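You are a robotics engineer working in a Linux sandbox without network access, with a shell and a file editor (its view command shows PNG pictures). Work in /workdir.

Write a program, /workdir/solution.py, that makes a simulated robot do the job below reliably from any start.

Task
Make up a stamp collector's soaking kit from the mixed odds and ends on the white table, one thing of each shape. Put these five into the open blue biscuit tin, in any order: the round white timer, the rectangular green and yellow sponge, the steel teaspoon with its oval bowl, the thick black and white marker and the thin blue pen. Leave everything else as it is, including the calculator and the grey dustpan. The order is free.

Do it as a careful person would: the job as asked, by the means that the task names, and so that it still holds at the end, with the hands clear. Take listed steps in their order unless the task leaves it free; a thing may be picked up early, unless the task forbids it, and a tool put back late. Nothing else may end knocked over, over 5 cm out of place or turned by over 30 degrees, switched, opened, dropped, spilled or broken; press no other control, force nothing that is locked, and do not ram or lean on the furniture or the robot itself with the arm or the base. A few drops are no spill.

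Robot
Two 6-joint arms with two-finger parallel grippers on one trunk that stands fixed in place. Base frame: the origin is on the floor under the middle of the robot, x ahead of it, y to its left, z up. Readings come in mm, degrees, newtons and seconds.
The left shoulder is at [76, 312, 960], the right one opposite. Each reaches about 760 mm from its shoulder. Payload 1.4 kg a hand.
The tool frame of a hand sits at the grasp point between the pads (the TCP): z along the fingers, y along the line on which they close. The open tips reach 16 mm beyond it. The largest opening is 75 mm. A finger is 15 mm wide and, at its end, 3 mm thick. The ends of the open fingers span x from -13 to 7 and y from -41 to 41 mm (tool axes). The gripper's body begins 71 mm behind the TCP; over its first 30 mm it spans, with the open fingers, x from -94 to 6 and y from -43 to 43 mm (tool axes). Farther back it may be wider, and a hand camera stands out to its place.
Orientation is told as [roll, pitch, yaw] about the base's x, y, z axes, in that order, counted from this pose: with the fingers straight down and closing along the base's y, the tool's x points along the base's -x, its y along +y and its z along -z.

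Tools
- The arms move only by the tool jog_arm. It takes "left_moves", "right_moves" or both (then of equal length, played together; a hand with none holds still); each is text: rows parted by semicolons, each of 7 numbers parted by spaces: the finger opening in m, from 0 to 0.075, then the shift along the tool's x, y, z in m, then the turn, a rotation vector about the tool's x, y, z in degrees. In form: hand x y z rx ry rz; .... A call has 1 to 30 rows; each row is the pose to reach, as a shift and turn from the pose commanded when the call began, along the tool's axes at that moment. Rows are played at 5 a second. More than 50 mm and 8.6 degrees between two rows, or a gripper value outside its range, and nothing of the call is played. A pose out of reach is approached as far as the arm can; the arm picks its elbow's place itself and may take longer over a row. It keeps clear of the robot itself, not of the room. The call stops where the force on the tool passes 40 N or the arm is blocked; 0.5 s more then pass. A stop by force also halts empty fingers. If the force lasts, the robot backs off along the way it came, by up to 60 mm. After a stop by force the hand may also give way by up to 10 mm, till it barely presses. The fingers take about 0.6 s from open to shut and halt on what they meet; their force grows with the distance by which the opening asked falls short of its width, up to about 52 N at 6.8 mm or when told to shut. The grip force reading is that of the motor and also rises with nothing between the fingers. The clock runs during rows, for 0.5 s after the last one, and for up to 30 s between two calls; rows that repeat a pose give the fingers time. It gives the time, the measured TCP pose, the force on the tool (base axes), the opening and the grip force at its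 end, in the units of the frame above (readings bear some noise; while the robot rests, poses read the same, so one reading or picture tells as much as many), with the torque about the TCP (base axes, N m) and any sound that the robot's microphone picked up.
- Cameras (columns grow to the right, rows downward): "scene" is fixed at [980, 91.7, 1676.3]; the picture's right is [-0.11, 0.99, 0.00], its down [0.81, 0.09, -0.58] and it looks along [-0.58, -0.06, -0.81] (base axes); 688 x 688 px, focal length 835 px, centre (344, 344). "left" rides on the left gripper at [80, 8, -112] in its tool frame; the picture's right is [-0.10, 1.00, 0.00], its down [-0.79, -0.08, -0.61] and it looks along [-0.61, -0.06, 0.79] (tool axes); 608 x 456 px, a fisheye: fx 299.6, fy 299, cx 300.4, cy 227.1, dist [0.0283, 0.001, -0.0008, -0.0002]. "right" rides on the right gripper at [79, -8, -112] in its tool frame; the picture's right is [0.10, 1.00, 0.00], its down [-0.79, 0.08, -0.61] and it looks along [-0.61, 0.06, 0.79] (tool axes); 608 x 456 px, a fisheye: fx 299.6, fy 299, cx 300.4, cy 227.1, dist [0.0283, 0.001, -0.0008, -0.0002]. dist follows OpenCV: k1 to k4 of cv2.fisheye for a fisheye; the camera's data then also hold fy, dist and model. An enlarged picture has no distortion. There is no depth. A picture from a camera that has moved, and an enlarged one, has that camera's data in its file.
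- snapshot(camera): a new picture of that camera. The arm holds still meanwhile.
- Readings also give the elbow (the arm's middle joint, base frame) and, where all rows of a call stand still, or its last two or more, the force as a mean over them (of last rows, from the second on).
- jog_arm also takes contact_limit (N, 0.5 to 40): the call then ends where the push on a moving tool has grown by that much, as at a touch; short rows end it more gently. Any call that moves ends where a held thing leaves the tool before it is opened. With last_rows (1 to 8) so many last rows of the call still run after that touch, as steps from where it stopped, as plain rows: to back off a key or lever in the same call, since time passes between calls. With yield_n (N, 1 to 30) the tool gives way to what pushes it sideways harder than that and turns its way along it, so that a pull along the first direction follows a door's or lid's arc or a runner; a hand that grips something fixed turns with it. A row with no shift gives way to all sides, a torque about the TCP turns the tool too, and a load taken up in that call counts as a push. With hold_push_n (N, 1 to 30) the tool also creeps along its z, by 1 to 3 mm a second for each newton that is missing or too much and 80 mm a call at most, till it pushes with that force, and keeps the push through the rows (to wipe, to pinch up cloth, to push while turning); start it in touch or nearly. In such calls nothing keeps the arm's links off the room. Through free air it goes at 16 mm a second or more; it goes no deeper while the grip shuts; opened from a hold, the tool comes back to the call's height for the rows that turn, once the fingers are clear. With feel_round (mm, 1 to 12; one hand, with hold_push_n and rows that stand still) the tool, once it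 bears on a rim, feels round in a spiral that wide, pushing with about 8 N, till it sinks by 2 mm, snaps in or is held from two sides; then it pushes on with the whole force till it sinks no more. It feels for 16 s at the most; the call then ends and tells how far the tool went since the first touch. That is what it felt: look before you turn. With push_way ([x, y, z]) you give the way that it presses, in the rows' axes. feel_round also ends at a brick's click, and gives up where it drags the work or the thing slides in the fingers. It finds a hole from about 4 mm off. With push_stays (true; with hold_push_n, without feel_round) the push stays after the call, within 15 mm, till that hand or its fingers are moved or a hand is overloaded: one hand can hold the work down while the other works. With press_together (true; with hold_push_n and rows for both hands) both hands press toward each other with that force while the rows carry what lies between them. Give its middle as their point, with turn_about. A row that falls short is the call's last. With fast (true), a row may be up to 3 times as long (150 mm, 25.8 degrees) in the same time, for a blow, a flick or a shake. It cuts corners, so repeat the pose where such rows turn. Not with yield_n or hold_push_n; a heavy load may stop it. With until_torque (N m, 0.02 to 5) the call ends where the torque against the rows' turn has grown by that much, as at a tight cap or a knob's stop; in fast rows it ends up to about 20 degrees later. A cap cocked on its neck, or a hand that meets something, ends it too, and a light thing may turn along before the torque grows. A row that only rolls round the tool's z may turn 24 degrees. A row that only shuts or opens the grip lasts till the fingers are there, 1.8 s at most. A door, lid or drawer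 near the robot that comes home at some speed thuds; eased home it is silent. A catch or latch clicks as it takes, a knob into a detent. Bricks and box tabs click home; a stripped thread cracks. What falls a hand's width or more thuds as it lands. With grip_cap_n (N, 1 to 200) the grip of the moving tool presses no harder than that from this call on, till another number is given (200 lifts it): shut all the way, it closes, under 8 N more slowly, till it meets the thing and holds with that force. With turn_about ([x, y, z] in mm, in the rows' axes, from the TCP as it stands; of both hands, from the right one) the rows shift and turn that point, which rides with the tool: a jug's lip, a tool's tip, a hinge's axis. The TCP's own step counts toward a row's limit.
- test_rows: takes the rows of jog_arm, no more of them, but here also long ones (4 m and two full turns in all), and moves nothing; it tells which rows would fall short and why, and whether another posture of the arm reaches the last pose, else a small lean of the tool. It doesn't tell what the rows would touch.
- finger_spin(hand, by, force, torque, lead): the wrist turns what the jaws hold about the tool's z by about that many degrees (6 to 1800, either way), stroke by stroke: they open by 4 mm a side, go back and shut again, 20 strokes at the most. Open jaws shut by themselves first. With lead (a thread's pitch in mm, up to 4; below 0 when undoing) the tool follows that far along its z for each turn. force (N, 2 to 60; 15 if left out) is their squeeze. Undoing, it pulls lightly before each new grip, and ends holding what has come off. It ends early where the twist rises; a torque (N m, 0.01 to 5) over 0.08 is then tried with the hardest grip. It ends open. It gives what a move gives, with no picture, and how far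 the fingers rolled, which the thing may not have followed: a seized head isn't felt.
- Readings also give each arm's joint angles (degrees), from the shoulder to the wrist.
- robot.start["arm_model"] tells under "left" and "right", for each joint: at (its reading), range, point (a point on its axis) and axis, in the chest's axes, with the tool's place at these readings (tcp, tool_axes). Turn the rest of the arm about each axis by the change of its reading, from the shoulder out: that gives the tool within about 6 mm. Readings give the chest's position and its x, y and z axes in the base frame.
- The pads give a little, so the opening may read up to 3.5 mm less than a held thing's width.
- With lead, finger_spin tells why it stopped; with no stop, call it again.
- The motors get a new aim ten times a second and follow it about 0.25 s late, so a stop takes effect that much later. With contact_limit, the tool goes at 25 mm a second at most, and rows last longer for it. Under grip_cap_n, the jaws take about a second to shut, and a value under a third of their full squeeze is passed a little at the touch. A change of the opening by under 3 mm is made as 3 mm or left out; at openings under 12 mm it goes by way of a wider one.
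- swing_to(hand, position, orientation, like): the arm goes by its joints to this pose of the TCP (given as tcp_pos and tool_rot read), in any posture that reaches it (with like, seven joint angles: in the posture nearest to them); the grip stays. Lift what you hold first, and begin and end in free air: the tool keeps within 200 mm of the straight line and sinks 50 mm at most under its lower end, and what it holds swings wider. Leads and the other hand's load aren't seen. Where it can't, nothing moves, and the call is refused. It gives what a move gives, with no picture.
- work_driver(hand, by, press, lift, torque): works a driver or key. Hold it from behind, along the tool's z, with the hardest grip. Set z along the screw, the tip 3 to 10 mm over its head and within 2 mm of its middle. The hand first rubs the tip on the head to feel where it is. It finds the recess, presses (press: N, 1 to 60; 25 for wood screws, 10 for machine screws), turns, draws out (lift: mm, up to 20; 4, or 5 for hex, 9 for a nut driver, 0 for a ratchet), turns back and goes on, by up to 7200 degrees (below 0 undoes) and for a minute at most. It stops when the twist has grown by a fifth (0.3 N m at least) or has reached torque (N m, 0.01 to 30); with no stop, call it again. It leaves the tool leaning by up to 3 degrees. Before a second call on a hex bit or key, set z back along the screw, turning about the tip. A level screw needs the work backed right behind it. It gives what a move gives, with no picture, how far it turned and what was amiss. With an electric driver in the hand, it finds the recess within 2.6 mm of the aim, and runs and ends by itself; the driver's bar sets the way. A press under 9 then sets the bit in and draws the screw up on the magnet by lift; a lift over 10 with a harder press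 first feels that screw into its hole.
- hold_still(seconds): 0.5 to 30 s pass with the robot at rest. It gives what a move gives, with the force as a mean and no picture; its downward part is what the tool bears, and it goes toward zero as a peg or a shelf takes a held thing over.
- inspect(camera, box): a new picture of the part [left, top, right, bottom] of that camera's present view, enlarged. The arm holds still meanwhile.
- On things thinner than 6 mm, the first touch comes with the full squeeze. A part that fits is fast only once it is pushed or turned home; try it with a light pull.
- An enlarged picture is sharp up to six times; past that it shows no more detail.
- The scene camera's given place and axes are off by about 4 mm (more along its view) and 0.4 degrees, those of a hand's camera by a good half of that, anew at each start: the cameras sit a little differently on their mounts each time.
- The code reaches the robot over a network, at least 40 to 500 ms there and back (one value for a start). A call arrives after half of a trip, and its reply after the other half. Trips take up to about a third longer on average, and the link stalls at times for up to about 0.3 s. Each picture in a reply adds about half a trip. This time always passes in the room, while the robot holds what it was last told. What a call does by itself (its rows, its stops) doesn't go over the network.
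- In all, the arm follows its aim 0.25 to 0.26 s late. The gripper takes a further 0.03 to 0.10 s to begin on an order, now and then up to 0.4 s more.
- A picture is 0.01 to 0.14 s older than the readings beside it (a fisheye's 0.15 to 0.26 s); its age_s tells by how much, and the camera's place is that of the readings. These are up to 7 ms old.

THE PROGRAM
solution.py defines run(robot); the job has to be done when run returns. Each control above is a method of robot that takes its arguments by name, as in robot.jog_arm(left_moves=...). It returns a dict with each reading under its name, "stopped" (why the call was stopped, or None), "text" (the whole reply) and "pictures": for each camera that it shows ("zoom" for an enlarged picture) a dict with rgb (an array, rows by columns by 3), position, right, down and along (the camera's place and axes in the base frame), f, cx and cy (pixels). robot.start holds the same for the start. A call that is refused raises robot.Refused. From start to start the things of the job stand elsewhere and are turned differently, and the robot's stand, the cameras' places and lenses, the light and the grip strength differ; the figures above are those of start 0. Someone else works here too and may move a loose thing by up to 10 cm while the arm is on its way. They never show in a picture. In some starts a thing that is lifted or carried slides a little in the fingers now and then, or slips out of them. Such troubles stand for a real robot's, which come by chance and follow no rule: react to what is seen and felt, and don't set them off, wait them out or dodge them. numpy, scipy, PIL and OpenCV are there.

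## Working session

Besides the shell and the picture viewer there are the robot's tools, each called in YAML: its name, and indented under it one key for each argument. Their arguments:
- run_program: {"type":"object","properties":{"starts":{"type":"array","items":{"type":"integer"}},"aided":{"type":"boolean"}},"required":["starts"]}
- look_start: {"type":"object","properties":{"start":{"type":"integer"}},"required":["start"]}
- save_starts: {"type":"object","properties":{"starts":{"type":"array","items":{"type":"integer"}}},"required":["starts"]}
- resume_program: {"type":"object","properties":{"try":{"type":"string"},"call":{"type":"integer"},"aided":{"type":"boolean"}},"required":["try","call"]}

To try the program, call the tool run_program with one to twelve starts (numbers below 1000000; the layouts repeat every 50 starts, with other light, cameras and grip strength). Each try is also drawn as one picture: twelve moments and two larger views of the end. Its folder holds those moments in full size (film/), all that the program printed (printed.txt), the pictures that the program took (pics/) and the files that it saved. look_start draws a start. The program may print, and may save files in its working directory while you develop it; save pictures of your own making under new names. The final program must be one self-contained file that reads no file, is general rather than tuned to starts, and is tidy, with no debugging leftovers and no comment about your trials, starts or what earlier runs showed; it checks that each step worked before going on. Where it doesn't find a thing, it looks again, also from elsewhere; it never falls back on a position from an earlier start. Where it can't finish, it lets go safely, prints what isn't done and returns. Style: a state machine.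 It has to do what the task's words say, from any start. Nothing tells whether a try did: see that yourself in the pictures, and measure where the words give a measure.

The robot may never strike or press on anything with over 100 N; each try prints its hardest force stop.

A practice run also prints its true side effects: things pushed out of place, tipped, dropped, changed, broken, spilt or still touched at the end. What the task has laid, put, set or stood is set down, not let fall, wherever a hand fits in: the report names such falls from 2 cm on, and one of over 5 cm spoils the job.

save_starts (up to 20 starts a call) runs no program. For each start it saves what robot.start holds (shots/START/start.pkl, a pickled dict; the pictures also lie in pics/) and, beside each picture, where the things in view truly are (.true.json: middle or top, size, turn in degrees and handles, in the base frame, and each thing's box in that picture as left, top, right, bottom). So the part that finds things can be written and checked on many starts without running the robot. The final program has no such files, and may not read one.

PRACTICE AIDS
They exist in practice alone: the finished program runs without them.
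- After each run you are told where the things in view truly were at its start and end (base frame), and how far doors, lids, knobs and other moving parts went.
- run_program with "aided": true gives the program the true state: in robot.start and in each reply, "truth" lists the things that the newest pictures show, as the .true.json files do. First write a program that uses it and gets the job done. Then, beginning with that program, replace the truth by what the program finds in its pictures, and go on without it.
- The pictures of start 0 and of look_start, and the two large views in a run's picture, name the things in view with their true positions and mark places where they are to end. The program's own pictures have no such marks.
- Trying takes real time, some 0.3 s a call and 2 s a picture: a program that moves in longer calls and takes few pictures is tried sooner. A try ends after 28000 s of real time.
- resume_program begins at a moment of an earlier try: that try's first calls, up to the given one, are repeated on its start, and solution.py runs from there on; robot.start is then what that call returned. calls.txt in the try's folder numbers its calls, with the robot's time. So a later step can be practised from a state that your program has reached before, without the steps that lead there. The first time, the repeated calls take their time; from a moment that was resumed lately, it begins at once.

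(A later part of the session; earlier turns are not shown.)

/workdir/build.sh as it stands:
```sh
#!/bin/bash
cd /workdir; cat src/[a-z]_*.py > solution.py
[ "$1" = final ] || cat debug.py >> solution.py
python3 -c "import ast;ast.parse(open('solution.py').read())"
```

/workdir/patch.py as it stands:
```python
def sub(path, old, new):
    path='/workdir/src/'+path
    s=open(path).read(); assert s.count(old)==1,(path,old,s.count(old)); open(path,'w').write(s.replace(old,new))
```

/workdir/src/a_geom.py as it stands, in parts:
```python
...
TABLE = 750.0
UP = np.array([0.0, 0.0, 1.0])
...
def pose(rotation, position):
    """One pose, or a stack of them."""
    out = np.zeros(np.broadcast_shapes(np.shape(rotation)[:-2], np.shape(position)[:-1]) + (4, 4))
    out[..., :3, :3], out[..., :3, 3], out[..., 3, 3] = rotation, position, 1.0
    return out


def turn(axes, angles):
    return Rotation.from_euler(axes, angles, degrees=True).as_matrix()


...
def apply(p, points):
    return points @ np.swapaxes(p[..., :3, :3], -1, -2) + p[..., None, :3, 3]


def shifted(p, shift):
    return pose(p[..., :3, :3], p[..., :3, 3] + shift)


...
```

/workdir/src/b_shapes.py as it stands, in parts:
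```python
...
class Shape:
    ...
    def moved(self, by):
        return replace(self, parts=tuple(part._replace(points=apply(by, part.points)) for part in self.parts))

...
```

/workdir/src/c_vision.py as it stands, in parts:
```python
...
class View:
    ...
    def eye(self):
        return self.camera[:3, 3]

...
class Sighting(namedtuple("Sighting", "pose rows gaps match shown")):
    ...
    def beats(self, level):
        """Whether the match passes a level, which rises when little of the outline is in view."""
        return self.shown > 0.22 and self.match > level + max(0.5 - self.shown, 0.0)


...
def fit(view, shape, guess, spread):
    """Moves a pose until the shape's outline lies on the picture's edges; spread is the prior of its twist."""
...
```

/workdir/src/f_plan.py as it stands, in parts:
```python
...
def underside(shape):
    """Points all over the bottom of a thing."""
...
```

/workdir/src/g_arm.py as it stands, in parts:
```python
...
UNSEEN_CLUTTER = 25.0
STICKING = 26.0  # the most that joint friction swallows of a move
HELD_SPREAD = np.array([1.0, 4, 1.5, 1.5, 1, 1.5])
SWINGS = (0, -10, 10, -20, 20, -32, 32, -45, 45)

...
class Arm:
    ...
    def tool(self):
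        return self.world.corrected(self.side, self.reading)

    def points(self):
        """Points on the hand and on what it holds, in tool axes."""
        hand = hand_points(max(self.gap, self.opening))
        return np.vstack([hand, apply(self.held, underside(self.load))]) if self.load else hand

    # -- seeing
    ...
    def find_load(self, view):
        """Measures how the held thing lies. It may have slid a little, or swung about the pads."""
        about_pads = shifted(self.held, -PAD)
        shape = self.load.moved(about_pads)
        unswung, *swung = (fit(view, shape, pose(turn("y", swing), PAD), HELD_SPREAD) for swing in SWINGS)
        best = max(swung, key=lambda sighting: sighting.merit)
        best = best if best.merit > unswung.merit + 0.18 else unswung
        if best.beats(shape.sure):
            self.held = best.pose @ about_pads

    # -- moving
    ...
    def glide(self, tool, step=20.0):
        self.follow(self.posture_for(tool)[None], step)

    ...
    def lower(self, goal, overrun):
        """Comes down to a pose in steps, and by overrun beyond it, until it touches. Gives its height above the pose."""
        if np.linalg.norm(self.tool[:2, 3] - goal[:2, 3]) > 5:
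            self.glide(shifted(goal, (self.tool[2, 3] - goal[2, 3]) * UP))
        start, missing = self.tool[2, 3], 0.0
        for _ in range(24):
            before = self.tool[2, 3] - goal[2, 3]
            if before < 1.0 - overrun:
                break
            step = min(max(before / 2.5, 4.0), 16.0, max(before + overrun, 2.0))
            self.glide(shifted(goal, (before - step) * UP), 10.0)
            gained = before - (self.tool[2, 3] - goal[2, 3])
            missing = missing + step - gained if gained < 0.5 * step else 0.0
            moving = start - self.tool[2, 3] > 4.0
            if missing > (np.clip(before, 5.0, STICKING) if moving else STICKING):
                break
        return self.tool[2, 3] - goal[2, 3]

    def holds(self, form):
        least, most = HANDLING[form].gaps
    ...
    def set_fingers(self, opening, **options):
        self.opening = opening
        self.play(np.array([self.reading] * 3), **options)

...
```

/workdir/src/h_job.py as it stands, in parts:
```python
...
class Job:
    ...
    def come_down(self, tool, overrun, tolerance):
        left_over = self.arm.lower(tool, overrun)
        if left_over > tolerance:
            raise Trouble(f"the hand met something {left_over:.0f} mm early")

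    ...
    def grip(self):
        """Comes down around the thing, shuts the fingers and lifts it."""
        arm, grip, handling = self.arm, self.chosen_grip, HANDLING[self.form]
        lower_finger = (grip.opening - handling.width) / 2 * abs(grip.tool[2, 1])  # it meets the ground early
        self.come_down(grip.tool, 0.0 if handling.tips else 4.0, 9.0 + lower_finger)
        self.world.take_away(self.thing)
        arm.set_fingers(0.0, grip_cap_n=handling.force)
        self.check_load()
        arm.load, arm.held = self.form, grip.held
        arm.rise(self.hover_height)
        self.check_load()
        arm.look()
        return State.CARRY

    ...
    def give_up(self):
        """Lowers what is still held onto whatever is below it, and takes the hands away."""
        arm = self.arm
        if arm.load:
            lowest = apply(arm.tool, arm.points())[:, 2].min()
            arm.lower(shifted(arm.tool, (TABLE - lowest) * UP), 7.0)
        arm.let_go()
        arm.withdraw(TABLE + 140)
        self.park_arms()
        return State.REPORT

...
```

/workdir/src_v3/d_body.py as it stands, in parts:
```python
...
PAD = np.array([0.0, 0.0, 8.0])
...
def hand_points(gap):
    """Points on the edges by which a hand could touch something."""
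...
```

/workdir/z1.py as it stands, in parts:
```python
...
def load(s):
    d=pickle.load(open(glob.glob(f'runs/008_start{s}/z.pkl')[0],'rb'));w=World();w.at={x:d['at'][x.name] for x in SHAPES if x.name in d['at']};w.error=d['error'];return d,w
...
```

View /workdir/pics/m.png

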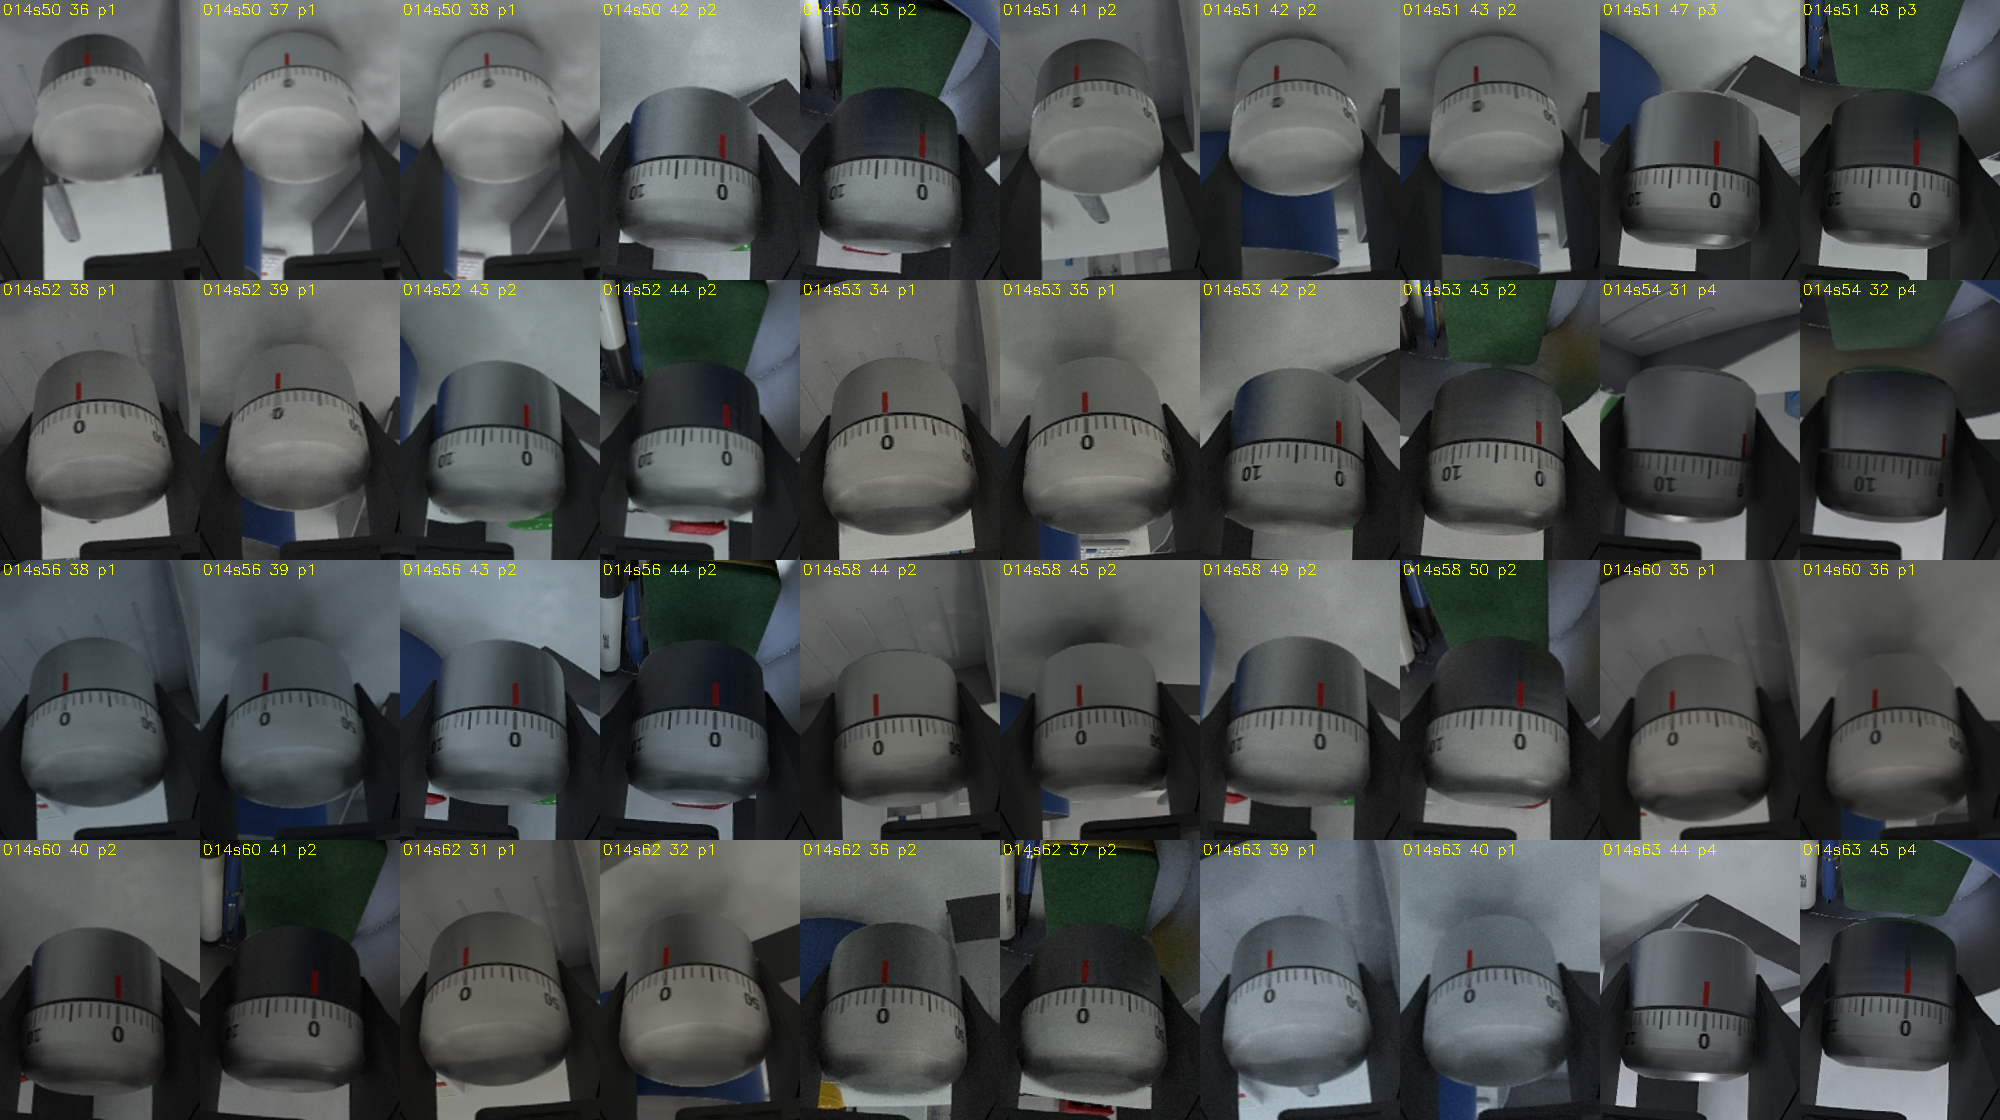

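```bash
cd /workdir && python3 - <<'EOF'
from patch import sub
sub('g_arm.py','''        """Measures how the held thing lies. It may have slid a little, or swung about the pads."""
        about_pads = shifted(self.held, -PAD)
        shape = self.load.moved(about_pads)
        unswung, *swung = (fit(view, shape, pose(turn("y", swing), PAD), HELD_SPREAD) for swing in SWINGS)
        best = max(swung, key=lambda sighting: sighting.merit)
        best = best if best.merit > unswung.merit + 0.18 else unswung
        if best.beats(shape.sure):
            self.held = best.pose @ about_pads
''','''        """Measures how the held thing lies. It may have slid down, or swung about the pads."""
        about_pads, unmoved = shifted(self.held, -PAD), shifted(np.eye(4), PAD)
        shape = self.load.moved(about_pads)
        guesses = [shifted(unmoved, -slide * self.held[:3, 2]) for slide in range(7, shape.size[2] - 15, 7)]
        guesses += [pose(turn("y", swing), PAD) for swing in SWINGS if shape.period]
        still, *moved = (fit(view, shape, guess, HELD_SPREAD) for guess in (unmoved, *guesses))
        best = max(moved, key=lambda sighting: sighting.merit)
        best = best if best.merit > still.merit + 0.1 else still
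        if best.beats(shape.sure):
            self.held = best.pose @ about_pads
''')
sub('g_arm.py','SWINGS = (0, -10,','SWINGS = (-10,')
sub('g_arm.py','''        """Points on the hand and on what it holds, in tool axes."""
        hand = hand_points(max(self.gap, self.opening))
        return np.vstack([hand, apply(self.held, underside(self.load))]) if self.load else hand
''','''        """Points on the hand and on what it holds, with room for that to slide down, in tool axes."""
        hand = hand_points(max(self.gap, self.opening))
        if not self.load:
            return hand
        return np.vstack([hand, apply(self.held, underside(self.load) - self.load.size[2] / 4 * UP)])
''')
sub('h_job.py','arm.lower(shifted(arm.tool, (TABLE - lowest) * UP), 7.0)','arm.lower(shifted(arm.tool, (TABLE - lowest) * UP), 22.0)')
sub('g_arm.py','''                break
        return self.tool[2, 3] - goal[2, 3]
''','''                break
        if missing > 2 * LIGHT_TOUCH:
            self.glide(shifted(self.tool, (missing - LIGHT_TOUCH) * UP))
        return self.tool[2, 3] - goal[2, 3]
''')
sub('g_arm.py','np.clip(before, 5.0, STICKING)','np.clip(before, LIGHT_TOUCH, STICKING)')
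sub('g_arm.py','''STICKING = 26.0  # the most that joint friction swallows of a move
''','''STICKING = 26.0    # the most that joint friction swallows of a move
LIGHT_TOUCH = 5.0  # how far the command may lie beyond what the hand touches
''')
EOF
./build.sh; for r in 014_start51 014_start58 014_start53; do echo == $r; grep -B3 -A7 '!! grip' runs/$r/out.txt | sed 's/  */ /g; s/ err \[.*//; s/the commanded pose.*//' | cut -c1-170; done | grep -v "fingers 75\|^--"
```

```text
== 014_start51
[170] GRIP marker
 lower 8/11 11/8 6/4 -0/4 0/4 -> left 3.1 lat(tool) [-0.7 3.6 2.2] rot [-1.1 -0.1 0.3] F [7.1, -2.2, 2.6]
 fingers 0.0 -> 0.0 force 27.9 moved [5.8 0.1 4.5]
!! grip, marker: the fingers stand at 0 mm, so they don't hold it
[176] RECOVER marker
 fingers 0.0 -> 0.0 force 28.2 moved [-0. -0.1 0. ]
 fingers 10.0 -> 9.9 force 0.1 moved [-1.1 0.1 -1.3]
 reloc marker [664. 139. 754.] was None 0.95/0.9 
 look#25 left +bisc0.67/0.6 +time0.99/1.0 +dust0.83/0.7 +mark0.97/0.9
[182] CHOOSE marker
 lower -2/0 -2/7 3/7 9/6 5/4 0/4 3/4 -0/3 0/3 -0/2 -> left -1.6 lat(tool) [-1. -1.7 0.7] rot [ 0.3 -0.4 -0.3] F [0.3, 0.2, 3.6]
 fingers 0.0 -> 15.8 force 26.8 moved [-0.7 0.2 -0.6]
 STOP stopped in row 2 (right hand): the held thing left the tool; 
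!! grip, marker: the right arm was stopped: stopped in row 2 (right hand): the held thing left the tool; 
[235] RECOVER marker
 STOP stopped in row 1 (right hand): the held thing left the tool; 
!! recover, marker: the right arm was stopped: stopped in row 1 (right hand): the held thing left the tool; 
[236] RECOVER marker
 fingers 0.0 -> 0.0 force 0.1 moved [ 0.2 -0.2 -0.1]
 fingers 30 -> 29.9 force 0.1 moved [ 0.1 -0.1 0. ]
== 014_start58
 lower 10/10 6/6 6/4 0/4 0/4 -> left 2.7 lat(tool) [ 0.3 0.8 -0.2] rot [-0.1 0.1 0.4] F [-0.6, -1.0, 6.9]
 fingers 0.0 -> 5.4 force 30.1 moved [-8.9 0.9 -0.9]
 STOP stopped in row 6 (right hand): the held thing left the tool; 
!! grip, teaspoon: the right arm was stopped: stopped in row 6 (right hand): the held thing left the tool; 
[19] RECOVER teaspoon
 fingers 0.0 -> 0.0 force 42.4 moved [ 0.1 -0.1 0.1]
 fingers 18 -> 18.0 force 0.0 moved [-0. -0.2 -0.1]
 reloc teaspoon [ 458. -197. 749.] was None 0.81/0.7 zoom
 look#5 right +bisc0.78/0.7 -spon0.62/0.3 +mark0.90/0.4 +dust0.80/0.7 +teas0.81/0.7
[26] CHOOSE teaspoon
 lower 4/0 9/8 3/5 3/4 0/4 0/4 -> left 6.1 lat(tool) [-1. -1.9 0.5] rot [ 0.2 -0.4 -0.3] F [-1.8, -0.4, 5.0]
 fingers 0.0 -> 5.0 force 29.0 moved [ 1.8 -0.4 -1.2]
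 STOP stopped in row 5 (right hand): the held thing left the tool; 
!! grip, teaspoon: the right arm was stopped: stopped in row 5 (right hand): the held thing left the tool; 
[46] RECOVER teaspoon
 fingers 0.0 -> 0.0 force 0.1 moved [-0.1 -0.2 -0.4]
 fingers 18 -> 18.0 force 0.0 moved [ 0.1 -0.2 0. ]
 reloc teaspoon [ 438. -237. 750.] was None 0.76/0.6 zoom
 look#8 right +bisc0.83/0.8 +spon0.66/0.6 +time0.93/0.7 +dust0.82/0.3 +teas0.70/1.0
[53] CHOOSE teaspoon
 lower 6/10 7/8 8/5 -0/4 -0/4 -> left 4.5 lat(tool) [-0.1 2.1 1.4] rot [-0.7 -0.2 0.1] F [0.1, 0.3, 2.6]
 fingers 0.0 -> 14.3 force 28.2 moved [ 2.9 -0.1 -1. ]
 STOP stopped in row 1 (left hand): the held thing left the tool; 
!! grip, marker: the left arm was stopped: stopped in row 1 (left hand): the held thing left the tool; 
[216] RECOVER marker
 fingers 0.0 -> 0.0 force 25.5 moved [0. 0.1 0.1]
 fingers 30 -> 30.0 force 0.0 moved [-0.5 -0.1 0.8]
 reloc marker [692. 120. 753.] was None 0.96/0.9 
 look#31 left +bisc0.85/0.4 +time1.00/1.0 +dust0.87/0.7 -teas0.00/0.0 +mark0.96/0.9
[222] CHOOSE marker
== 014_start53
 lower 14/16 16/16 13/13 9/8 5/4 3/4 4/3 -> left -0.3 lat(tool) [-0.9 -1.1 0.2] rot [ 0.1 -0.3 0. ] F [4.5, 0.0, 1.9]
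 fingers 0.0 -> 61.0 force 26.4 moved [-1.3 0.9 -2.3]
 STOP stopped in row 5 (left hand): the held thing left the tool; 
!! grip, timer: the left arm was stopped: stopped in row 5 (left hand): the held thing left the tool; 
[215] RECOVER timer
 fingers 0.0 -> 12.6 force 0.0 moved [-0.1 -0.3 0.1]
 reloc timer [524. 230. 753.] was None 0.97/1.0 
 look#31 left +bisc0.94/0.8 +dust0.79/0.8 +time0.97/1.0 -time*0.68/1.0
[221] CHOOSE timer
[266] GRIP timer
 lower 16/16 17/16 12/13 8/8 4/5 6/4 1/2 -> left -0.1 lat(tool) [ 0.2 0.2 -0.1] rot [0.1 0.1 0.1] F [-0.7, 0.0, 2.7]
 fingers 0.0 -> 0.0 force 17.1 moved [-0.6 -0.3 -1.6]
!! grip, timer: the fingers stand at 0 mm, so they don't hold it
[274] RECOVER timer
 fingers 0.0 -> 0.0 force 16.4 moved [0.1 0. 0.1]
 fingers 10.0 -> 10.0 force 0.0 moved [0.5 0.9 0.2]
 reloc timer [475. -22. 749.] was None 0.93/1.0 
 look#39 right +bisc0.87/0.9 +spon0.68/0.3 +mark0.58/0.5 +dust0.72/0.9 -teas0.05/0.5 +time0.94/1.0 -time*0.61/1.0
[280] CHOOSE timer
```

```bash
cd /workdir && for r in runs/014_start*; do echo == $r; awk '/grip marker/{p=1} /CARRY marker|RECOVER marker/{p=0} p' $r/out.txt | grep "grip marker\|lower\|fingers\|reloc\|STOP" | sed 's/  */ /g; s/ err \[.*//; s/the commanded pose.*//; s/ rot \[[^]]*\]//' | cut -c1-140 | awk '/grip marker/{n++} n<=3' | awk '/grip marker/{if(l)print l; l=$0; next} /lower/{low=$0; next} /fingers/{sub(/.*->/,"",low); l=l " ||" low " ||" $0; next} {l=l " |" substr($0,1,40)} END{print l}' | sed 's/grip marker //; s/cost //; s/slack/s/; s/lat(tool)//; s/fingers 0.0 ->/gap/; s/force//'; done; grep -B14 "fingers 0.0 -> 0.0 force 17.1" runs/014_start53/out.txt | cut -c1-150
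```

```text
== runs/014_start50
 left 0.8 RELAY xyz [570. 219. 771.] post [ 10. -8. -80.] s 36 bank 8 open 38 || left -0.3  [0.2 0.4 0. ] F [5.4, -0.7, 4.9] || gap 15.9  24.8 moved [ 1.6 -0.5 -1.1]
 right 0.3 TIN xyz [424. -29. 767.] post [23. 17. 35.] s 141 bank 0 open 38 || left -0.4  [ 1.4 1.4 -0.8] F [-5.6, -4.7, 6.9] || gap 15.6  24.4 moved [5.8 4.4 0.9]
== runs/014_start51
 left 3.7 RELAY xyz [646. 125. 774.] post [ 31. -7. -74.] s 30 bank 28 open 38 || left 3.1  [-0.7 3.6 2.2] F [7.1, -2.2, 2.6] || gap 0.0  27.9 moved [5.8 0.1 4.5] || left 3.1 lat(tool) [-0.7 3.6 2.2] F [7.1, -2.2, 2.6] ||!! grip, marker: the fingers stand at 0 mm, so they don't hold it
 left 3.9 RELAY xyz [659. 126. 774.] post [ 31. -6. -72.] s 20 bank 28 open 38 || left 4.2  [-0.5 1.9 1.2] F [-1.8, 0.7, 3.4] || gap 16.5  26.0 moved [ 0.1 0. -4.1]
 right 0.8 TIN xyz [462. 53. 766.] post [25. 24. 42.] s 71 bank 0 open 38 || left -1.6  [-1. -1.7 0.7] F [0.3, 0.2, 3.6] || gap 15.8  26.8 moved [-0.7 0.2 -0.6] | STOP stopped in row 2 (right hand): the
== runs/014_start52
 left 1.3 RELAY xyz [601. 163. 772.] post [ 16. -12. -75.] s 27 bank 12 open 38 || left -1.1  [0.3 1. 0.1] F [-9.6, 1.3, 3.9] || gap 16.8  27.7 moved [ 0.5 -0.9 -1.9]
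 right 0.5 TIN xyz [414. -21. 767.] post [ 27. -8. -15.] s 148 bank 0 open 38 || left -1.4  [-2.3 0.5 1.2] F [1.4, 0.0, 2.6] || gap 16.8  26.7 moved [ 0.1 -1.2 0. ]
== runs/014_start53
 left 1.5 RELAY xyz [590. 156. 772.] post [ 16. -12. -74.] s 21 bank 12 open 38 || left -0.3  [0.2 2.3 0.4] F [-7.3, 1.5, 2.3] || gap 17.9  26.3 moved [ 2.1 -0.3 -2.1]
 right 0.2 TIN xyz [424. -23. 767.] post [ 25. -13. -25.] s 135 bank 0 open 38 || left -0.6  [-2. 1.1 1. ] F [-0.2, -0.2, 4.2] || gap 15.6  24.2 moved [ 0.2 -0. 0. ]
== runs/014_start54
 left 1.0 RELAY xyz [580. 106. 772.] post [ 15. -18. -70.] s 29 bank 8 open 38 || left -1.8  [-0.5 1.7 0.5] F [5.6, 0.1, 3.7] || gap 17.2  24.5 moved [-2. 0.5 -1.7]
 right 0.1 TIN xyz [378. 55. 767.] post [13. 9. 35.] s 71 bank -0 open 38 || left -2.5  [-3. -2.5 0.9] F [1.8, 1.7, 1.5] || gap 16.1  24.2 moved [-0.1 -0.2 0. ]
== runs/014_start56
 left 1.6 RELAY xyz [596. 117. 772.] post [ 16. 3. -68.] s 23 bank 16 open 38 || left 0.6  [-1. 0.4 0.2] F [3.8, -3.4, 2.4] || gap 16.0  25.1 moved [ 0.6 1.3 -2.8]
 right 0.3 TIN xyz [389. 82. 767.] post [23. 17. 34.] s 85 bank 0 open 38 || left -0.1  [ 0.6 -0. -0.3] F [-6.7, -7.7, 6.2] || gap 15.7  25.6 moved [0.8 3.4 0. ]
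== runs/014_start58
 left 4.6 RELAY xyz [664. 105. 774.] post [ 35. -5. -73.] s 27 bank 32 open 38 || left 4.5  [-0.1 2.1 1.4] F [0.1, 0.3, 2.6] || gap 14.3  28.2 moved [ 2.9 -0.1 -1. ] | STOP stopped in row 1 (left hand): the 
 left 6.0 RELAY xyz [683. 106. 773.] post [ 37. 1. -76.] s 19 bank 36 open 38 || left 4.9  [-1.2 2.8 2.3] F [-7.2, 3.9, 2.6] || gap 15.8  25.8 moved [-1.3 1.9 -3.4]
 right 0.2 TIN xyz [427. 33. 767.] post [25. 14. 27.] s 102 bank 0 open 38 || left -2.3  [-0.3 -0.2 0.1] F [-0.4, -1.9, 5.1] || gap 15.8  25.0 moved [-0.2 1.5 0. ]
== runs/014_start60
 left 2.2 RELAY xyz [610. 105. 773.] post [ 24. -8. -71.] s 26 bank 20 open 38 || left 1.5  [-0.4 1.4 0.6] F [-0.2, 0.1, 0.1] || gap 16.8  26.4 moved [-0.8 0.2 -2.9]
 right 0.5 TIN xyz [385. 29. 767.] post [26. 12. 23.] s 141 bank 0 open 38 || left -1.2  [-0.8 -0.2 0.4] F [0.5, 1.3, 6.1] || gap 15.8  24.5 moved [-0.2 1.3 0. ]
== runs/014_start62
 left 1.3 RELAY xyz [599. 109. 772.] post [ 18. -17. -71.] s 28 bank 12 open 38 || left 0.4  [0. 0.5 0.1] F [-2.2, 0.8, 3.5] || gap 17.9  25.3 moved [ 1.4 -0.4 -1.4]
 right 0.1 TIN xyz [415. 56. 767.] post [13. 10. 37.] s 35 bank -0 open 38 || left -3.1  [ 0.5 0.7 -0.2] F [-2.0, -2.6, 2.5] || gap 15.9  23.8 moved [ 1.9 0.2 -0.3]
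== runs/014_start63
 left 2.6 RELAY xyz [638. 99. 773.] post [ 24. -8. -71.] s 18 bank 20 open 38 || left -0.4  [-0.4 1.7 0.7] F [-4.5, 1.7, 4.9] || gap 17.3  25.8 moved [-0.9 -0.1 -2.7]
 right 0.7 TIN xyz [438. 81. 766.] post [31. 26. 36.] s 82 bank -0 open 38 || left -2.4  [-0.3 -2.2 0.3] F [1.4, 1.9, 3.5] || gap 15.6  24.9 moved [-0.6 2.1 -0.3]
   lower 1/0 8/11 7/8 6/5 5/4 1/4 -0/4 -> left -0.1 lat(tool) [ 0.2 -0.4 -0.1] rot [ 0.1 -0.1  0.1] F [5.3, -4.5, 2.3]
   fingers 75 -> 75.0 force 0.2 moved [ 1.5 -1.4 -0.2]
   fingers 75.0 -> 75.0 force 0.0 moved [0.3 0.8 0.4]
[255] VERIFY timer
   look#36 left +bisc0.70/0.4 +time0.85/0.9 +dust0.90/0.5 err [ 1.7 -4.3 -2.3  5.  -9.4  2.4] TRUE tin [594.0, -140.0, 792.0]
[256] CHOOSE timer
   grip timer right cost 0.2 TIN xyz [424. -45. 773.] post [28.  0.  0.] slack 157 bank 0 open 75
[258] APPROACH timer
   look#37 right +bisc0.87/0.7 +time0.84/1.0 +dust0.78/0.9 err [ 1.5  0.2  0.5 -0.6 -1.1 -2.8] TRUE tin [594.0, -140.0, 792.0]
[260] AIM timer
   lower 10/7 3/4 0/4 3/4 1/2 -> left 0.7 lat(tool) [-0.5  0.1  0.3] rot [-0.  -0.2 -0. ] F [0.5, 0.4, 1.2]
   look#38 right +bisc0.88/0.7 +time0.89/1.0 +dust0.84/0.8 err [ 1.4  0.1  0.4 -1.1 -1.5 -2.6] TRUE tin [594.0, -140.0, 792.0]
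[266] GRIP timer
   lower 16/16 17/16 12/13 8/8 4/5 6/4 1/2 -> left -0.1 lat(tool) [ 0.2  0.2 -0.1] rot [0.1 0.1 0.1] F [-0.7, 0.0, 2.7]
   fingers 0.0 -> 0.0 force 17.1 moved [-0.6 -0.3 -1.6]
```

```bash
cd /workdir && python3 - <<'EOF'
from patch import sub
sub('h_job.py','''        lower_finger = (grip.opening - handling.width) / 2 * abs(grip.tool[2, 1])  # it meets the ground early
        self.come_down(grip.tool, 0.0 if handling.tips else 4.0, 9.0 + lower_finger)
''','''        lower_finger = (grip.opening - handling.width) / 2 * abs(grip.tool[2, 1])
        self.come_down(grip.tool, 0.0 if handling.tips else 4.0, 9.0 + lower_finger)
        if lower_finger > handling.tips + 2:  # it has met the ground early, and rises as the fingers close
            arm.set_fingers(handling.width + 9)
            arm.glide(shifted(grip.tool, -3 * UP))
''')
EOF
./build.sh
```

```text
(no output)
```

run_program:
  starts: [50,51,58,55,57,59,65,66,67,68]
  aided: true

```text
start 50: the program ran to its end; ended at 384 s after 272 calls; force stops 0; side effects: none; picture: runs/015_start50/film.png
truly, at the start (base frame, mm): kitchen timer middle [510.0, 280.0, 771.0], turned -90.0 degrees; biscuit tin top [603.0, -73.0, 754.0], turned -7.0 degrees; sponge middle [493.0, 175.0, 770.0]; marker pen middle [570.0, 220.0, 763.0], turned -90.0 degrees; teaspoon middle [418.0, -23.0, 757.0], turned -89.0 degrees; pen middle [396.0, -262.0, 755.0], turned -35.0 degrees; dial middle [510.0, 280.0, 802.0], turned to 0.0 degrees (shut 0.0, open 355.0); biscuit tin middle [603.0, -73.0, 792.0], turned -7.0 degrees
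truly, at the end (base frame, mm): kitchen timer middle [598.0, -52.0, 806.0], turned -77.0 degrees; sponge middle [594.0, -55.0, 774.0]; marker pen middle [616.0, -123.0, 764.0], turned -169.0 degrees; teaspoon middle [606.0, -108.0, 761.0], turned -176.0 degrees; pen middle [612.0, -91.0, 759.0], turned -4.0 degrees
truly, parts that move: dial turns from 0 (shut) to 355 (open) degrees: 0 at the start, 0 to 0 on the way, 0 at the end
All five things are in the tin.

start 51: the program ran to its end; ended at 412 s after 351 calls; force stops 0; side effects: none; picture: runs/015_start51/film.png
truly, at the start (base frame, mm): kitchen timer middle [590.0, 199.0, 771.0], turned -90.0 degrees; biscuit tin top [622.0, -109.0, 754.0], turned -8.0 degrees; sponge middle [573.0, 94.0, 770.0]; marker pen middle [650.0, 139.0, 763.0], turned -90.0 degrees; teaspoon middle [426.0, -134.0, 757.0], turned -94.0 degrees; pen middle [629.0, -389.0, 755.0], turned 176.0 degrees; biscuit tin middle [622.0, -109.0, 792.0], turned -8.0 degrees
truly, at the end (base frame, mm): kitchen timer middle [623.0, -81.0, 803.0], turned -82.0 degrees; biscuit tin top [622.0, -108.0, 754.0], turned -8.0 degrees; sponge middle [615.0, -84.0, 770.0]; marker pen middle [628.0, -140.0, 763.0], turned -165.0 degrees; teaspoon middle [645.0, -154.0, 761.0], turned -157.0 degrees; pen middle [624.0, -123.0, 759.0], turned -162.0 degrees
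truly, parts that move: dial turns from 0 (shut) to 355 (open) degrees: 0 at the start, 0 to 0 on the way, 0 at the end
aim, marker: it has moved
grip, marker: the hand met something 15 mm early
All five things are in the tin.

start 58: the program ran to its end; ended at 430 s after 337 calls; force stops 0; side effects: none; picture: runs/015_start58/film.png
truly, at the start (base frame, mm): kitchen timer middle [608.0, 180.0, 771.0], turned -90.0 degrees; biscuit tin top [612.0, -158.0, 754.0], turned -95.0 degrees; sponge middle [591.0, 75.0, 770.0]; marker pen middle [668.0, 120.0, 763.0], turned -90.0 degrees; teaspoon middle [470.0, -165.0, 757.0], turned 88.0 degrees; pen middle [451.0, -328.0, 755.0], turned 60.0 degrees; dial middle [608.0, 180.0, 802.0], turned to 0.0 degrees (shut 0.0, open 355.0); biscuit tin middle [612.0, -158.0, 792.0], turned -95.0 degrees
truly, at the end (base frame, mm): kitchen timer middle [611.0, -141.0, 803.0], turned -86.0 degrees; sponge middle [610.0, -128.0, 770.0]; marker pen middle [616.0, -181.0, 763.0], turned -157.0 degrees; teaspoon middle [629.0, -199.0, 761.0], turned 18.0 degrees; pen middle [617.0, -168.0, 758.0], turned 21.0 degrees
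truly, parts that move: dial turns from 0 (shut) to 355 (open) degrees: 0 at the start, 0 to 0.1 on the way, 0.1 at the end
grip, teaspoon: the right arm was stopped: stopped in row 6 (right hand): the held thing left the tool; the commanded pose is now the measured one
All five things are in the tin.

start 55: the program ran to its end; ended at 410 s after 324 calls; force stops 0; side effects: none; picture: runs/015_start55/film.png
truly, at the start (base frame, mm): kitchen timer middle [590.0, 186.0, 771.0], turned -90.0 degrees; biscuit tin top [683.0, -128.0, 754.0], turned 94.0 degrees; sponge middle [573.0, 81.0, 770.0]; marker pen middle [650.0, 126.0, 763.0], turned -90.0 degrees; teaspoon middle [463.0, -66.0, 757.0], turned 7.0 degrees; pen middle [528.0, -442.0, 755.0], turned 101.0 degrees
truly, at the end (base frame, mm): kitchen timer middle [684.0, -104.0, 803.0], turned -120.0 degrees; biscuit tin top [683.0, -128.0, 754.0], turned 94.0 degrees; sponge middle [671.0, -102.0, 770.0]; marker pen middle [683.0, -156.0, 762.0], turned -161.0 degrees; teaspoon middle [686.0, -178.0, 761.0], turned 12.0 degrees; pen middle [678.0, -142.0, 759.0], turned -162.0 degrees
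truly, parts that move: dial turns from 0 (shut) to 355 (open) degrees: 0 at the start, 0 to 0.2 on the way, 0.2 at the end
All five things are in the tin.

start 57: the program ran to its end; ended at 415 s after 313 calls; force stops 0; side effects: none; picture: runs/015_start57/film.png
truly, at the start (base frame, mm): kitchen timer middle [590.0, 182.0, 771.0], turned -90.0 degrees; biscuit tin top [650.0, -148.0, 754.0], turned -90.0 degrees; sponge middle [573.0, 77.0, 770.0]; marker pen middle [650.0, 122.0, 763.0], turned -90.0 degrees; teaspoon middle [468.0, -155.0, 757.0], turned -165.0 degrees; pen middle [625.0, -403.0, 755.0], turned -16.0 degrees; biscuit tin middle [650.0, -148.0, 792.0], turned -90.0 degrees
truly, at the end (base frame, mm): kitchen timer middle [649.0, -121.0, 803.0], turned -92.0 degrees; biscuit tin top [650.0, -149.0, 754.0], turned -90.0 degrees; sponge middle [635.0, -123.0, 770.0]; marker pen middle [655.0, -181.0, 768.0], turned -175.0 degrees; teaspoon middle [666.0, -195.0, 761.0], turned -170.0 degrees; pen middle [652.0, -169.0, 758.0], turned 15.0 degrees
truly, parts that move: dial turns from 0 (shut) to 355 (open) degrees: 0 at the start, 0 to 0.1 on the way, 0.1 at the end
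All five things are in the tin.

start 59: the program ran to its end; ended at 522 s after 349 calls; force stops 0; side effects: kitchen timer was let fall 4 cm into its place; picture: runs/015_start59/film.png
truly, at the start (base frame, mm): kitchen timer middle [608.0, 230.0, 771.0], turned -90.0 degrees; biscuit tin top [668.0, -100.0, 754.0], turned -90.0 degrees; sponge middle [591.0, 125.0, 770.0]; marker pen middle [668.0, 170.0, 763.0], turned -90.0 degrees; teaspoon middle [519.0, -69.0, 757.0], turned 99.0 degrees; pen middle [526.0, -354.0, 755.0], turned 115.0 degrees
truly, at the end (base frame, mm): kitchen timer middle [627.0, -118.0, 787.0], turned -26.0 degrees; biscuit tin top [666.0, -98.0, 754.0], turned -90.0 degrees; sponge middle [654.0, -61.0, 770.0]; marker pen middle [677.0, -138.0, 763.0], turned -147.0 degrees; teaspoon middle [692.0, -151.0, 761.0], turned 26.0 degrees; pen middle [669.0, -98.0, 758.0], turned -173.0 degrees
truly, parts that move: dial turns from 0 (shut) to 355 (open) degrees: 0 at the start, 0 to 0.4 on the way, 0.4 at the end
grip, teaspoon: the fingers stand at 0 mm, so they don't hold it
All five things are in the tin.

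start 65: the program ran to its end; ended at 241 s after 197 calls; force stops 0; side effects: none; picture: runs/015_start65/film.png
truly, at the start (base frame, mm): kitchen timer middle [512.0, 180.0, 771.0], turned -90.0 degrees; biscuit tin top [591.0, -186.0, 754.0], turned -84.0 degrees; sponge middle [495.0, 75.0, 770.0]; marker pen middle [572.0, 120.0, 763.0], turned -90.0 degrees; teaspoon middle [387.0, -96.0, 757.0], turned -96.0 degrees; pen middle [450.0, -460.0, 755.0], turned -35.0 degrees; dial middle [512.0, 180.0, 802.0], turned to 0.0 degrees (shut 0.0, open 355.0); biscuit tin middle [591.0, -186.0, 792.0], turned -84.0 degrees; dustpan middle [590.0, 120.0, 782.0], turned 180.0 degrees
truly, at the end (base frame, mm): kitchen timer middle [597.0, -157.0, 803.0], turned -113.0 degrees; sponge middle [583.0, -156.0, 770.0]; marker pen middle [610.0, -241.0, 764.0], turned -160.0 degrees; teaspoon middle [595.0, -227.0, 761.0], turned -168.0 degrees; pen middle [588.0, -205.0, 758.0], turned 12.0 degrees; dustpan middle [590.0, 120.0, 782.0], turned 180.0 degrees
truly, parts that move: dial turns from 0 (shut) to 355 (open) degrees: 0 at the start, 0 to 0 on the way, 0 at the end
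All five things are in the tin.

start 66: the program ran to its end; ended at 366 s after 240 calls; force stops 0; side effects: none; picture: runs/015_start66/film.png
truly, at the start (base frame, mm): kitchen timer middle [523.0, 180.0, 771.0], turned -90.0 degrees; biscuit tin top [577.0, -142.0, 754.0], turned 96.0 degrees; sponge middle [506.0, 75.0, 770.0]; marker pen middle [583.0, 120.0, 763.0], turned -90.0 degrees; teaspoon middle [368.0, -42.0, 757.0], turned 110.0 degrees; pen middle [543.0, -352.0, 755.0], turned -134.0 degrees; biscuit tin middle [577.0, -142.0, 792.0], turned 96.0 degrees; dial middle [523.0, 180.0, 802.0], turned to 0.0 degrees (shut 0.0, open 355.0)
truly, at the end (base frame, mm): kitchen timer middle [579.0, -108.0, 803.0], turned -107.0 degrees; biscuit tin top [578.0, -143.0, 754.0], turned 96.0 degrees; sponge middle [566.0, -110.0, 770.0]; marker pen middle [589.0, -201.0, 766.0], turned -170.0 degrees; teaspoon middle [571.0, -180.0, 761.0], turned 7.0 degrees; pen middle [587.0, -150.0, 760.0], turned -162.0 degrees; funnel middle [677.0, -370.0, 856.0], turned -90.0 degrees
truly, parts that move: dial turns from 0 (shut) to 355 (open) degrees: 0 at the start, 0 to 0 on the way, 0 at the end
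All five things are in the tin.

start 67: the program ran to its end; ended at 415 s after 321 calls; force stops 0; side effects: none; picture: runs/015_start67/film.png
truly, at the start (base frame, mm): kitchen timer middle [546.0, 230.0, 771.0], turned -90.0 degrees; biscuit tin top [606.0, -100.0, 754.0], turned -90.0 degrees; sponge middle [529.0, 125.0, 770.0]; marker pen middle [606.0, 170.0, 763.0], turned -90.0 degrees; teaspoon middle [410.0, -189.0, 757.0], turned -141.0 degrees; pen middle [512.0, -358.0, 755.0], turned 83.0 degrees; biscuit tin middle [606.0, -100.0, 792.0], turned -90.0 degrees; dial middle [546.0, 230.0, 802.0], turned to 0.0 degrees (shut 0.0, open 355.0); funnel middle [677.0, -320.0, 856.0], turned -90.0 degrees
truly, at the end (base frame, mm): kitchen timer middle [591.0, -76.0, 803.0], turned -84.0 degrees; biscuit tin top [605.0, -101.0, 754.0], turned -90.0 degrees; sponge middle [591.0, -78.0, 770.0]; marker pen middle [613.0, -127.0, 764.0], turned 15.0 degrees; teaspoon middle [621.0, -148.0, 761.0], turned -159.0 degrees; pen middle [603.0, -116.0, 758.0], turned -164.0 degrees
truly, parts that move: dial turns from 0 (shut) to 355 (open) degrees: 0 at the start, 0 to 0.1 on the way, 0.1 at the end
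aim, marker: the hand met something 9 mm early
All five things are in the tin.

start 68: the program ran to its end; ended at 319 s after 215 calls; force stops 0; side effects: none; picture: runs/015_start68/film.png
truly, at the start (base frame, mm): kitchen timer middle [454.0, 180.0, 771.0], turned -90.0 degrees; biscuit tin top [543.0, -147.0, 754.0], turned 89.0 degrees; sponge middle [437.0, 75.0, 770.0]; marker pen middle [514.0, 120.0, 763.0], turned -90.0 degrees; teaspoon middle [358.0, -85.0, 757.0], turned -64.0 degrees; pen middle [326.0, -400.0, 755.0], turned -91.0 degrees; biscuit tin middle [543.0, -147.0, 792.0], turned 89.0 degrees; dial middle [454.0, 180.0, 802.0], turned to 0.0 degrees (shut 0.0, open 355.0)
truly, at the end (base frame, mm): kitchen timer middle [542.0, -125.0, 803.0], turned -125.0 degrees; biscuit tin top [545.0, -146.0, 754.0], turned 87.0 degrees; sponge middle [537.0, -128.0, 770.0]; marker pen middle [557.0, -181.0, 767.0], turned -167.0 degrees; teaspoon middle [559.0, -196.0, 761.0], turned -163.0 degrees; pen middle [555.0, -170.0, 758.0], turned 20.0 degrees; funnel middle [677.0, -370.0, 856.0], turned -90.0 degrees
truly, parts that move: dial turns from 0 (shut) to 355 (open) degrees: 0 at the start, 0 to 0 on the way, 0 at the end
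aim, marker: the hand met something 21 mm early
All five things are in the tin.
```

```bash
cd /workdir && r=015_start59; grep -n "CARRY sponge" runs/$r/out.txt | tail -1 | cut -d: -f1 | { read n; tail -n +$n runs/$r/out.txt | sed 's/ err \[[^]]*\]//; s/  */ /g; s/ rot \[[^]]*\]//' | cut -c1-190 | grep -v "fingers 75" | awk '/CARRY sponge/{p=1} /CHOOSE/{p=0} /CARRY timer/{c++; if(c==2)p=1} /CARRY marker/{m++; if(m==2)p=1} p'; }; for r in 015_start68 015_start67 015_start51; do echo == $r; grep -B9 -A5 '^!! [ag]' runs/$r/out.txt | sed 's/  */ /g; s/ err \[.*//; s/ rot \[[^]]*\]//' | cut -c1-150 | grep -v "fingers 75"; done
```

```text
[173] CARRY sponge
 held [-0. 0.6 0.1 0.4 0. -0.7] match 0.97 shown 0.69 n 15 gap 22.9
 look#29 right +bisc1.00/0.3 +time0.95/1.0 +mark0.85/1.0 +pen0.97/0.5 +dust0.65/0.6 -teas0.23/0.5 TRUE tin [667.0, -98.0, 792.0]
 place cost 1.9 fall 3 [-2. 50. 0.] xyz [649. -54. 802.] post [42. 8. -9.] slack 29
[177] SET_DOWN sponge
 lower 8/0 22/16 13/16 17/16 9/16 10/16 13/16 13/12 2/7 7/6 5/4 4/3 -> left -0.6 lat(tool) [0.1 1.4 0.4] F [7.1, 2.0, 0.1]
 fingers 43 -> 43.1 force 0.1 moved [ 0.1 -0.5 -1.1]
[193] VERIFY sponge
 look#30 right +bisc1.00/0.4 +spon*0.81/0.5 +time0.95/1.0 +mark0.89/1.0 +pen0.84/0.4 +dust0.77/0.7 -teas0.32/0.6 TRUE tin [667.0, -98.0, 792.0]
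[249] CARRY marker
 held [-0.1 -0. -0.3 0.3 0.1 0.1] match 0.85 shown 0.70 n 9 gap 15.8
 look#39 right +bisc0.69/0.6 +spon*0.69/0.7 +time0.87/0.2 +pen1.00/0.9 +dust0.65/0.6 -teas0.36/0.7 TRUE tin [667.0, -98.0, 792.0]
 place cost 3.3 fall 12 [ 2. -38. 0.] xyz [ 679. -134. 783.] post [41. -8. 8.] slack 23
[253] SET_DOWN marker
 lower 3/0 32/16 17/16 9/16 18/16 -1/11 12/12 4/7 5/5 4/4 0/3 1/3 -> left 2.3 lat(tool) [-1.2 -0.4 1.1] F [0.3, 0.3, 1.0]
 fingers 30 -> 29.8 force 0.2 moved [-1. 0.1 -3.5]
[269] VERIFY marker
 look#40 right +bisc0.94/0.5 +spon*0.65/0.8 +time0.96/0.2 -mark0.99/0.3 +pen0.94/0.6 +dust0.70/0.6 -teas0.25/0.9 TRUE tin [667.0, -98.0, 792.0]
 look#41 scene +bisc0.80/1.0 +spon*0.97/0.5 +time0.95/1.0 +mark0.85/1.0 +pen0.59/0.6 +dust0.80/1.0 -teas0.38/1.0 TRUE tin [667.0, -98.0, 792.0]
[332] CARRY timer
 held [0. 0. 0. 0. 0. 0.] match 0.58 shown 0.61 n 7 gap 61.4
 look#50 right +bisc0.77/0.4 +spon*0.82/0.7 +mark0.82/0.6 +pen0.89/0.6 +dust0.65/0.7 -teas0.32/0.6 TRUE tin [667.0, -98.0, 792.0]
 place cost 14.1 fall 11 [-10. 54. 64.] xyz [640. -53. 850.] post [40. -4. -4.] slack 22
[335] SET_DOWN timer
 lower 20/16 27/12 5/4 -> left -1.4 lat(tool) [-0.3 -0.3 0.3] F [10.2, 4.5, -0.9]
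[341] VERIFY timer
 look#51 right +bisc0.94/0.4 -time0.74/0.2 +mark0.62/0.4 -pen0.43/0.7 +dust0.66/0.7 -teas0.21/0.7 -spon0.82/0.1 -time*0.67/0.5 TRUE tin [666.0, -98.0, 792.0]
 look#52 scene +bisc0.77/1.0 -time0.37/1.0 +mark0.94/0.5 -pen0.44/0.4 +dust0.81/1.0 -teas0.25/0.7 -time*0.57/1.0 TRUE tin [666.0, -98.0, 792.0]
== 015_start68
[111] VERIFY sponge
 reloc pen [ 542. -176. 755.] was [ 540. -168. 753.] 0.92/0.9 
 look#17 right +bisc0.69/0.8 +spon0.98/1.0 +time0.93/0.5 +mark0.68/1.0 +pen0.92/0.9 +dust0.66/0.4 -teas0.38/0.8
[112] CHOOSE sponge
 grip marker right cost 2.6 TIN xyz [502. 114. 773.] post [33. 7. 48.] slack 28 bank -20 open 38
[112] APPROACH marker
 look#18 right +time0.78/0.6 +mark0.95/1.0 +dust0.84/0.7
[116] AIM marker
 lower 4/0 33/16 4/4 -0/4 -4/4 -10/-7 -> left 20.8 lat(tool) [-2. -2.6 1.7] F [-9.0, -7.4, -0.9]
!! aim, marker: the hand met something 21 mm early
[122] RECOVER marker
 fingers 38 -> 39.0 force 0.0 moved [0. 0.4 0.8]
 fingers 49.0 -> 49.0 force 0.0 moved [ 0.2 -0.3 -0.3]
 look#19 right +time0.95/0.9 +mark0.98/0.9 +dust0.79/0.7
== 015_start67
[149] VERIFY sponge
 look#23 right +bisc0.94/0.5 +spon1.00/0.7 +time0.96/1.0 +mark0.84/1.0 +pen0.90/0.8 +dust0.66/0.7 +teas0.60/0.8
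[150] CHOOSE sponge
 grip marker left cost 1.1 RELAY xyz [601. 154. 772.] post [ 13. -20. -76.] slack 25 bank 8 open 38
[151] APPROACH marker
 look#24 left +bisc0.68/0.6 +time0.97/0.5 +mark0.99/0.7 +dust0.82/0.7
[154] AIM marker
 lower -1/0 20/16 19/10 -3/4 -> left 9.3 lat(tool) [-0.3 0.4 0.2] F [-6.3, 1.4, -1.0]
!! aim, marker: the hand met something 9 mm early
[158] RECOVER marker
 fingers 38 -> 39.0 force 0.2 moved [ 0.1 -0. 0.2]
 fingers 49.0 -> 48.8 force 0.0 moved [ 1.2 -0.2 -2.5]
 look#25 left +bisc0.80/0.8 +time0.99/0.5 +mark0.99/0.7 +dust0.85/0.8
== 015_start51
 look#22 right +bisc1.00/0.5 +spon1.00/0.6 +time0.96/1.0 +mark0.83/1.0 +pen0.88/0.8 +dust0.79/0.6 +teas0.50/0.8
[154] CHOOSE sponge
 grip marker left cost 3.7 RELAY xyz [647. 123. 774.] post [ 31. -7. -74.] slack 30 bank 28 open 38
[155] APPROACH marker
 look#23 left -bisc0.38/0.4 +time1.00/0.8 +mark0.96/0.9 +dust0.79/0.6
[158] AIM marker
 lower 8/0 3/6 1/4 5/4 5/4 -0/2 2/2 -> left -1.1 lat(tool) [0.8 0.8 0.2] F [-9.2, 2.6, 1.6]
 reloc marker [695. 89. 754.] was [653. 136. 751.] 0.68/0.8 zoom
 look#24 left +time0.91/0.8 +mark0.79/0.8 +dust0.90/0.5
!! aim, marker: it has moved
[167] RECOVER marker
 fingers 38 -> 38.1 force 0.1 moved [ 0.3 0.4 -0.7]
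 fingers 48.1 -> 48.0 force 0.2 moved [-0.2 0. -0.5]
 look#25 left +bisc0.65/0.5 +time0.97/1.0 +mark0.94/1.0 +dust0.84/0.7
--
[209] CHOOSE timer
 grip marker left cost 13.0 RELAY xyz [683. 106. 773.] post [ 44. 9. -70.] slack 35 bank 44 open 22
[209] APPROACH marker
 look#31 left +time0.65/0.7 +mark0.84/1.0 +dust0.90/0.5
[213] AIM marker
 lower 6/0 6/13 9/10 9/6 7/4 -> left 0.3 lat(tool) [ 0.2 -1.7 -1.7] F [-6.2, 2.3, 1.3]
 look#32 left +time0.90/0.3 +mark0.72/0.7 +dust0.83/0.4
[219] GRIP marker
 lower 11/12 3/7 -0/6 1/6 0/-12 -> left 15.0 lat(tool) [-0.2 1.4 1.4] F [6.4, -2.6, -0.1]
!! grip, marker: the hand met something 15 mm early
[224] RECOVER marker
 fingers 22 -> 22.0 force 0.1 moved [-0.3 -0.6 -0.3]
 fingers 32.0 -> 31.9 force 0.0 moved [ 0.6 -0.6 2. ]
 look#33 left +bisc0.71/0.2 +time0.82/0.8 +mark0.80/0.9 +dust0.91/0.6
```

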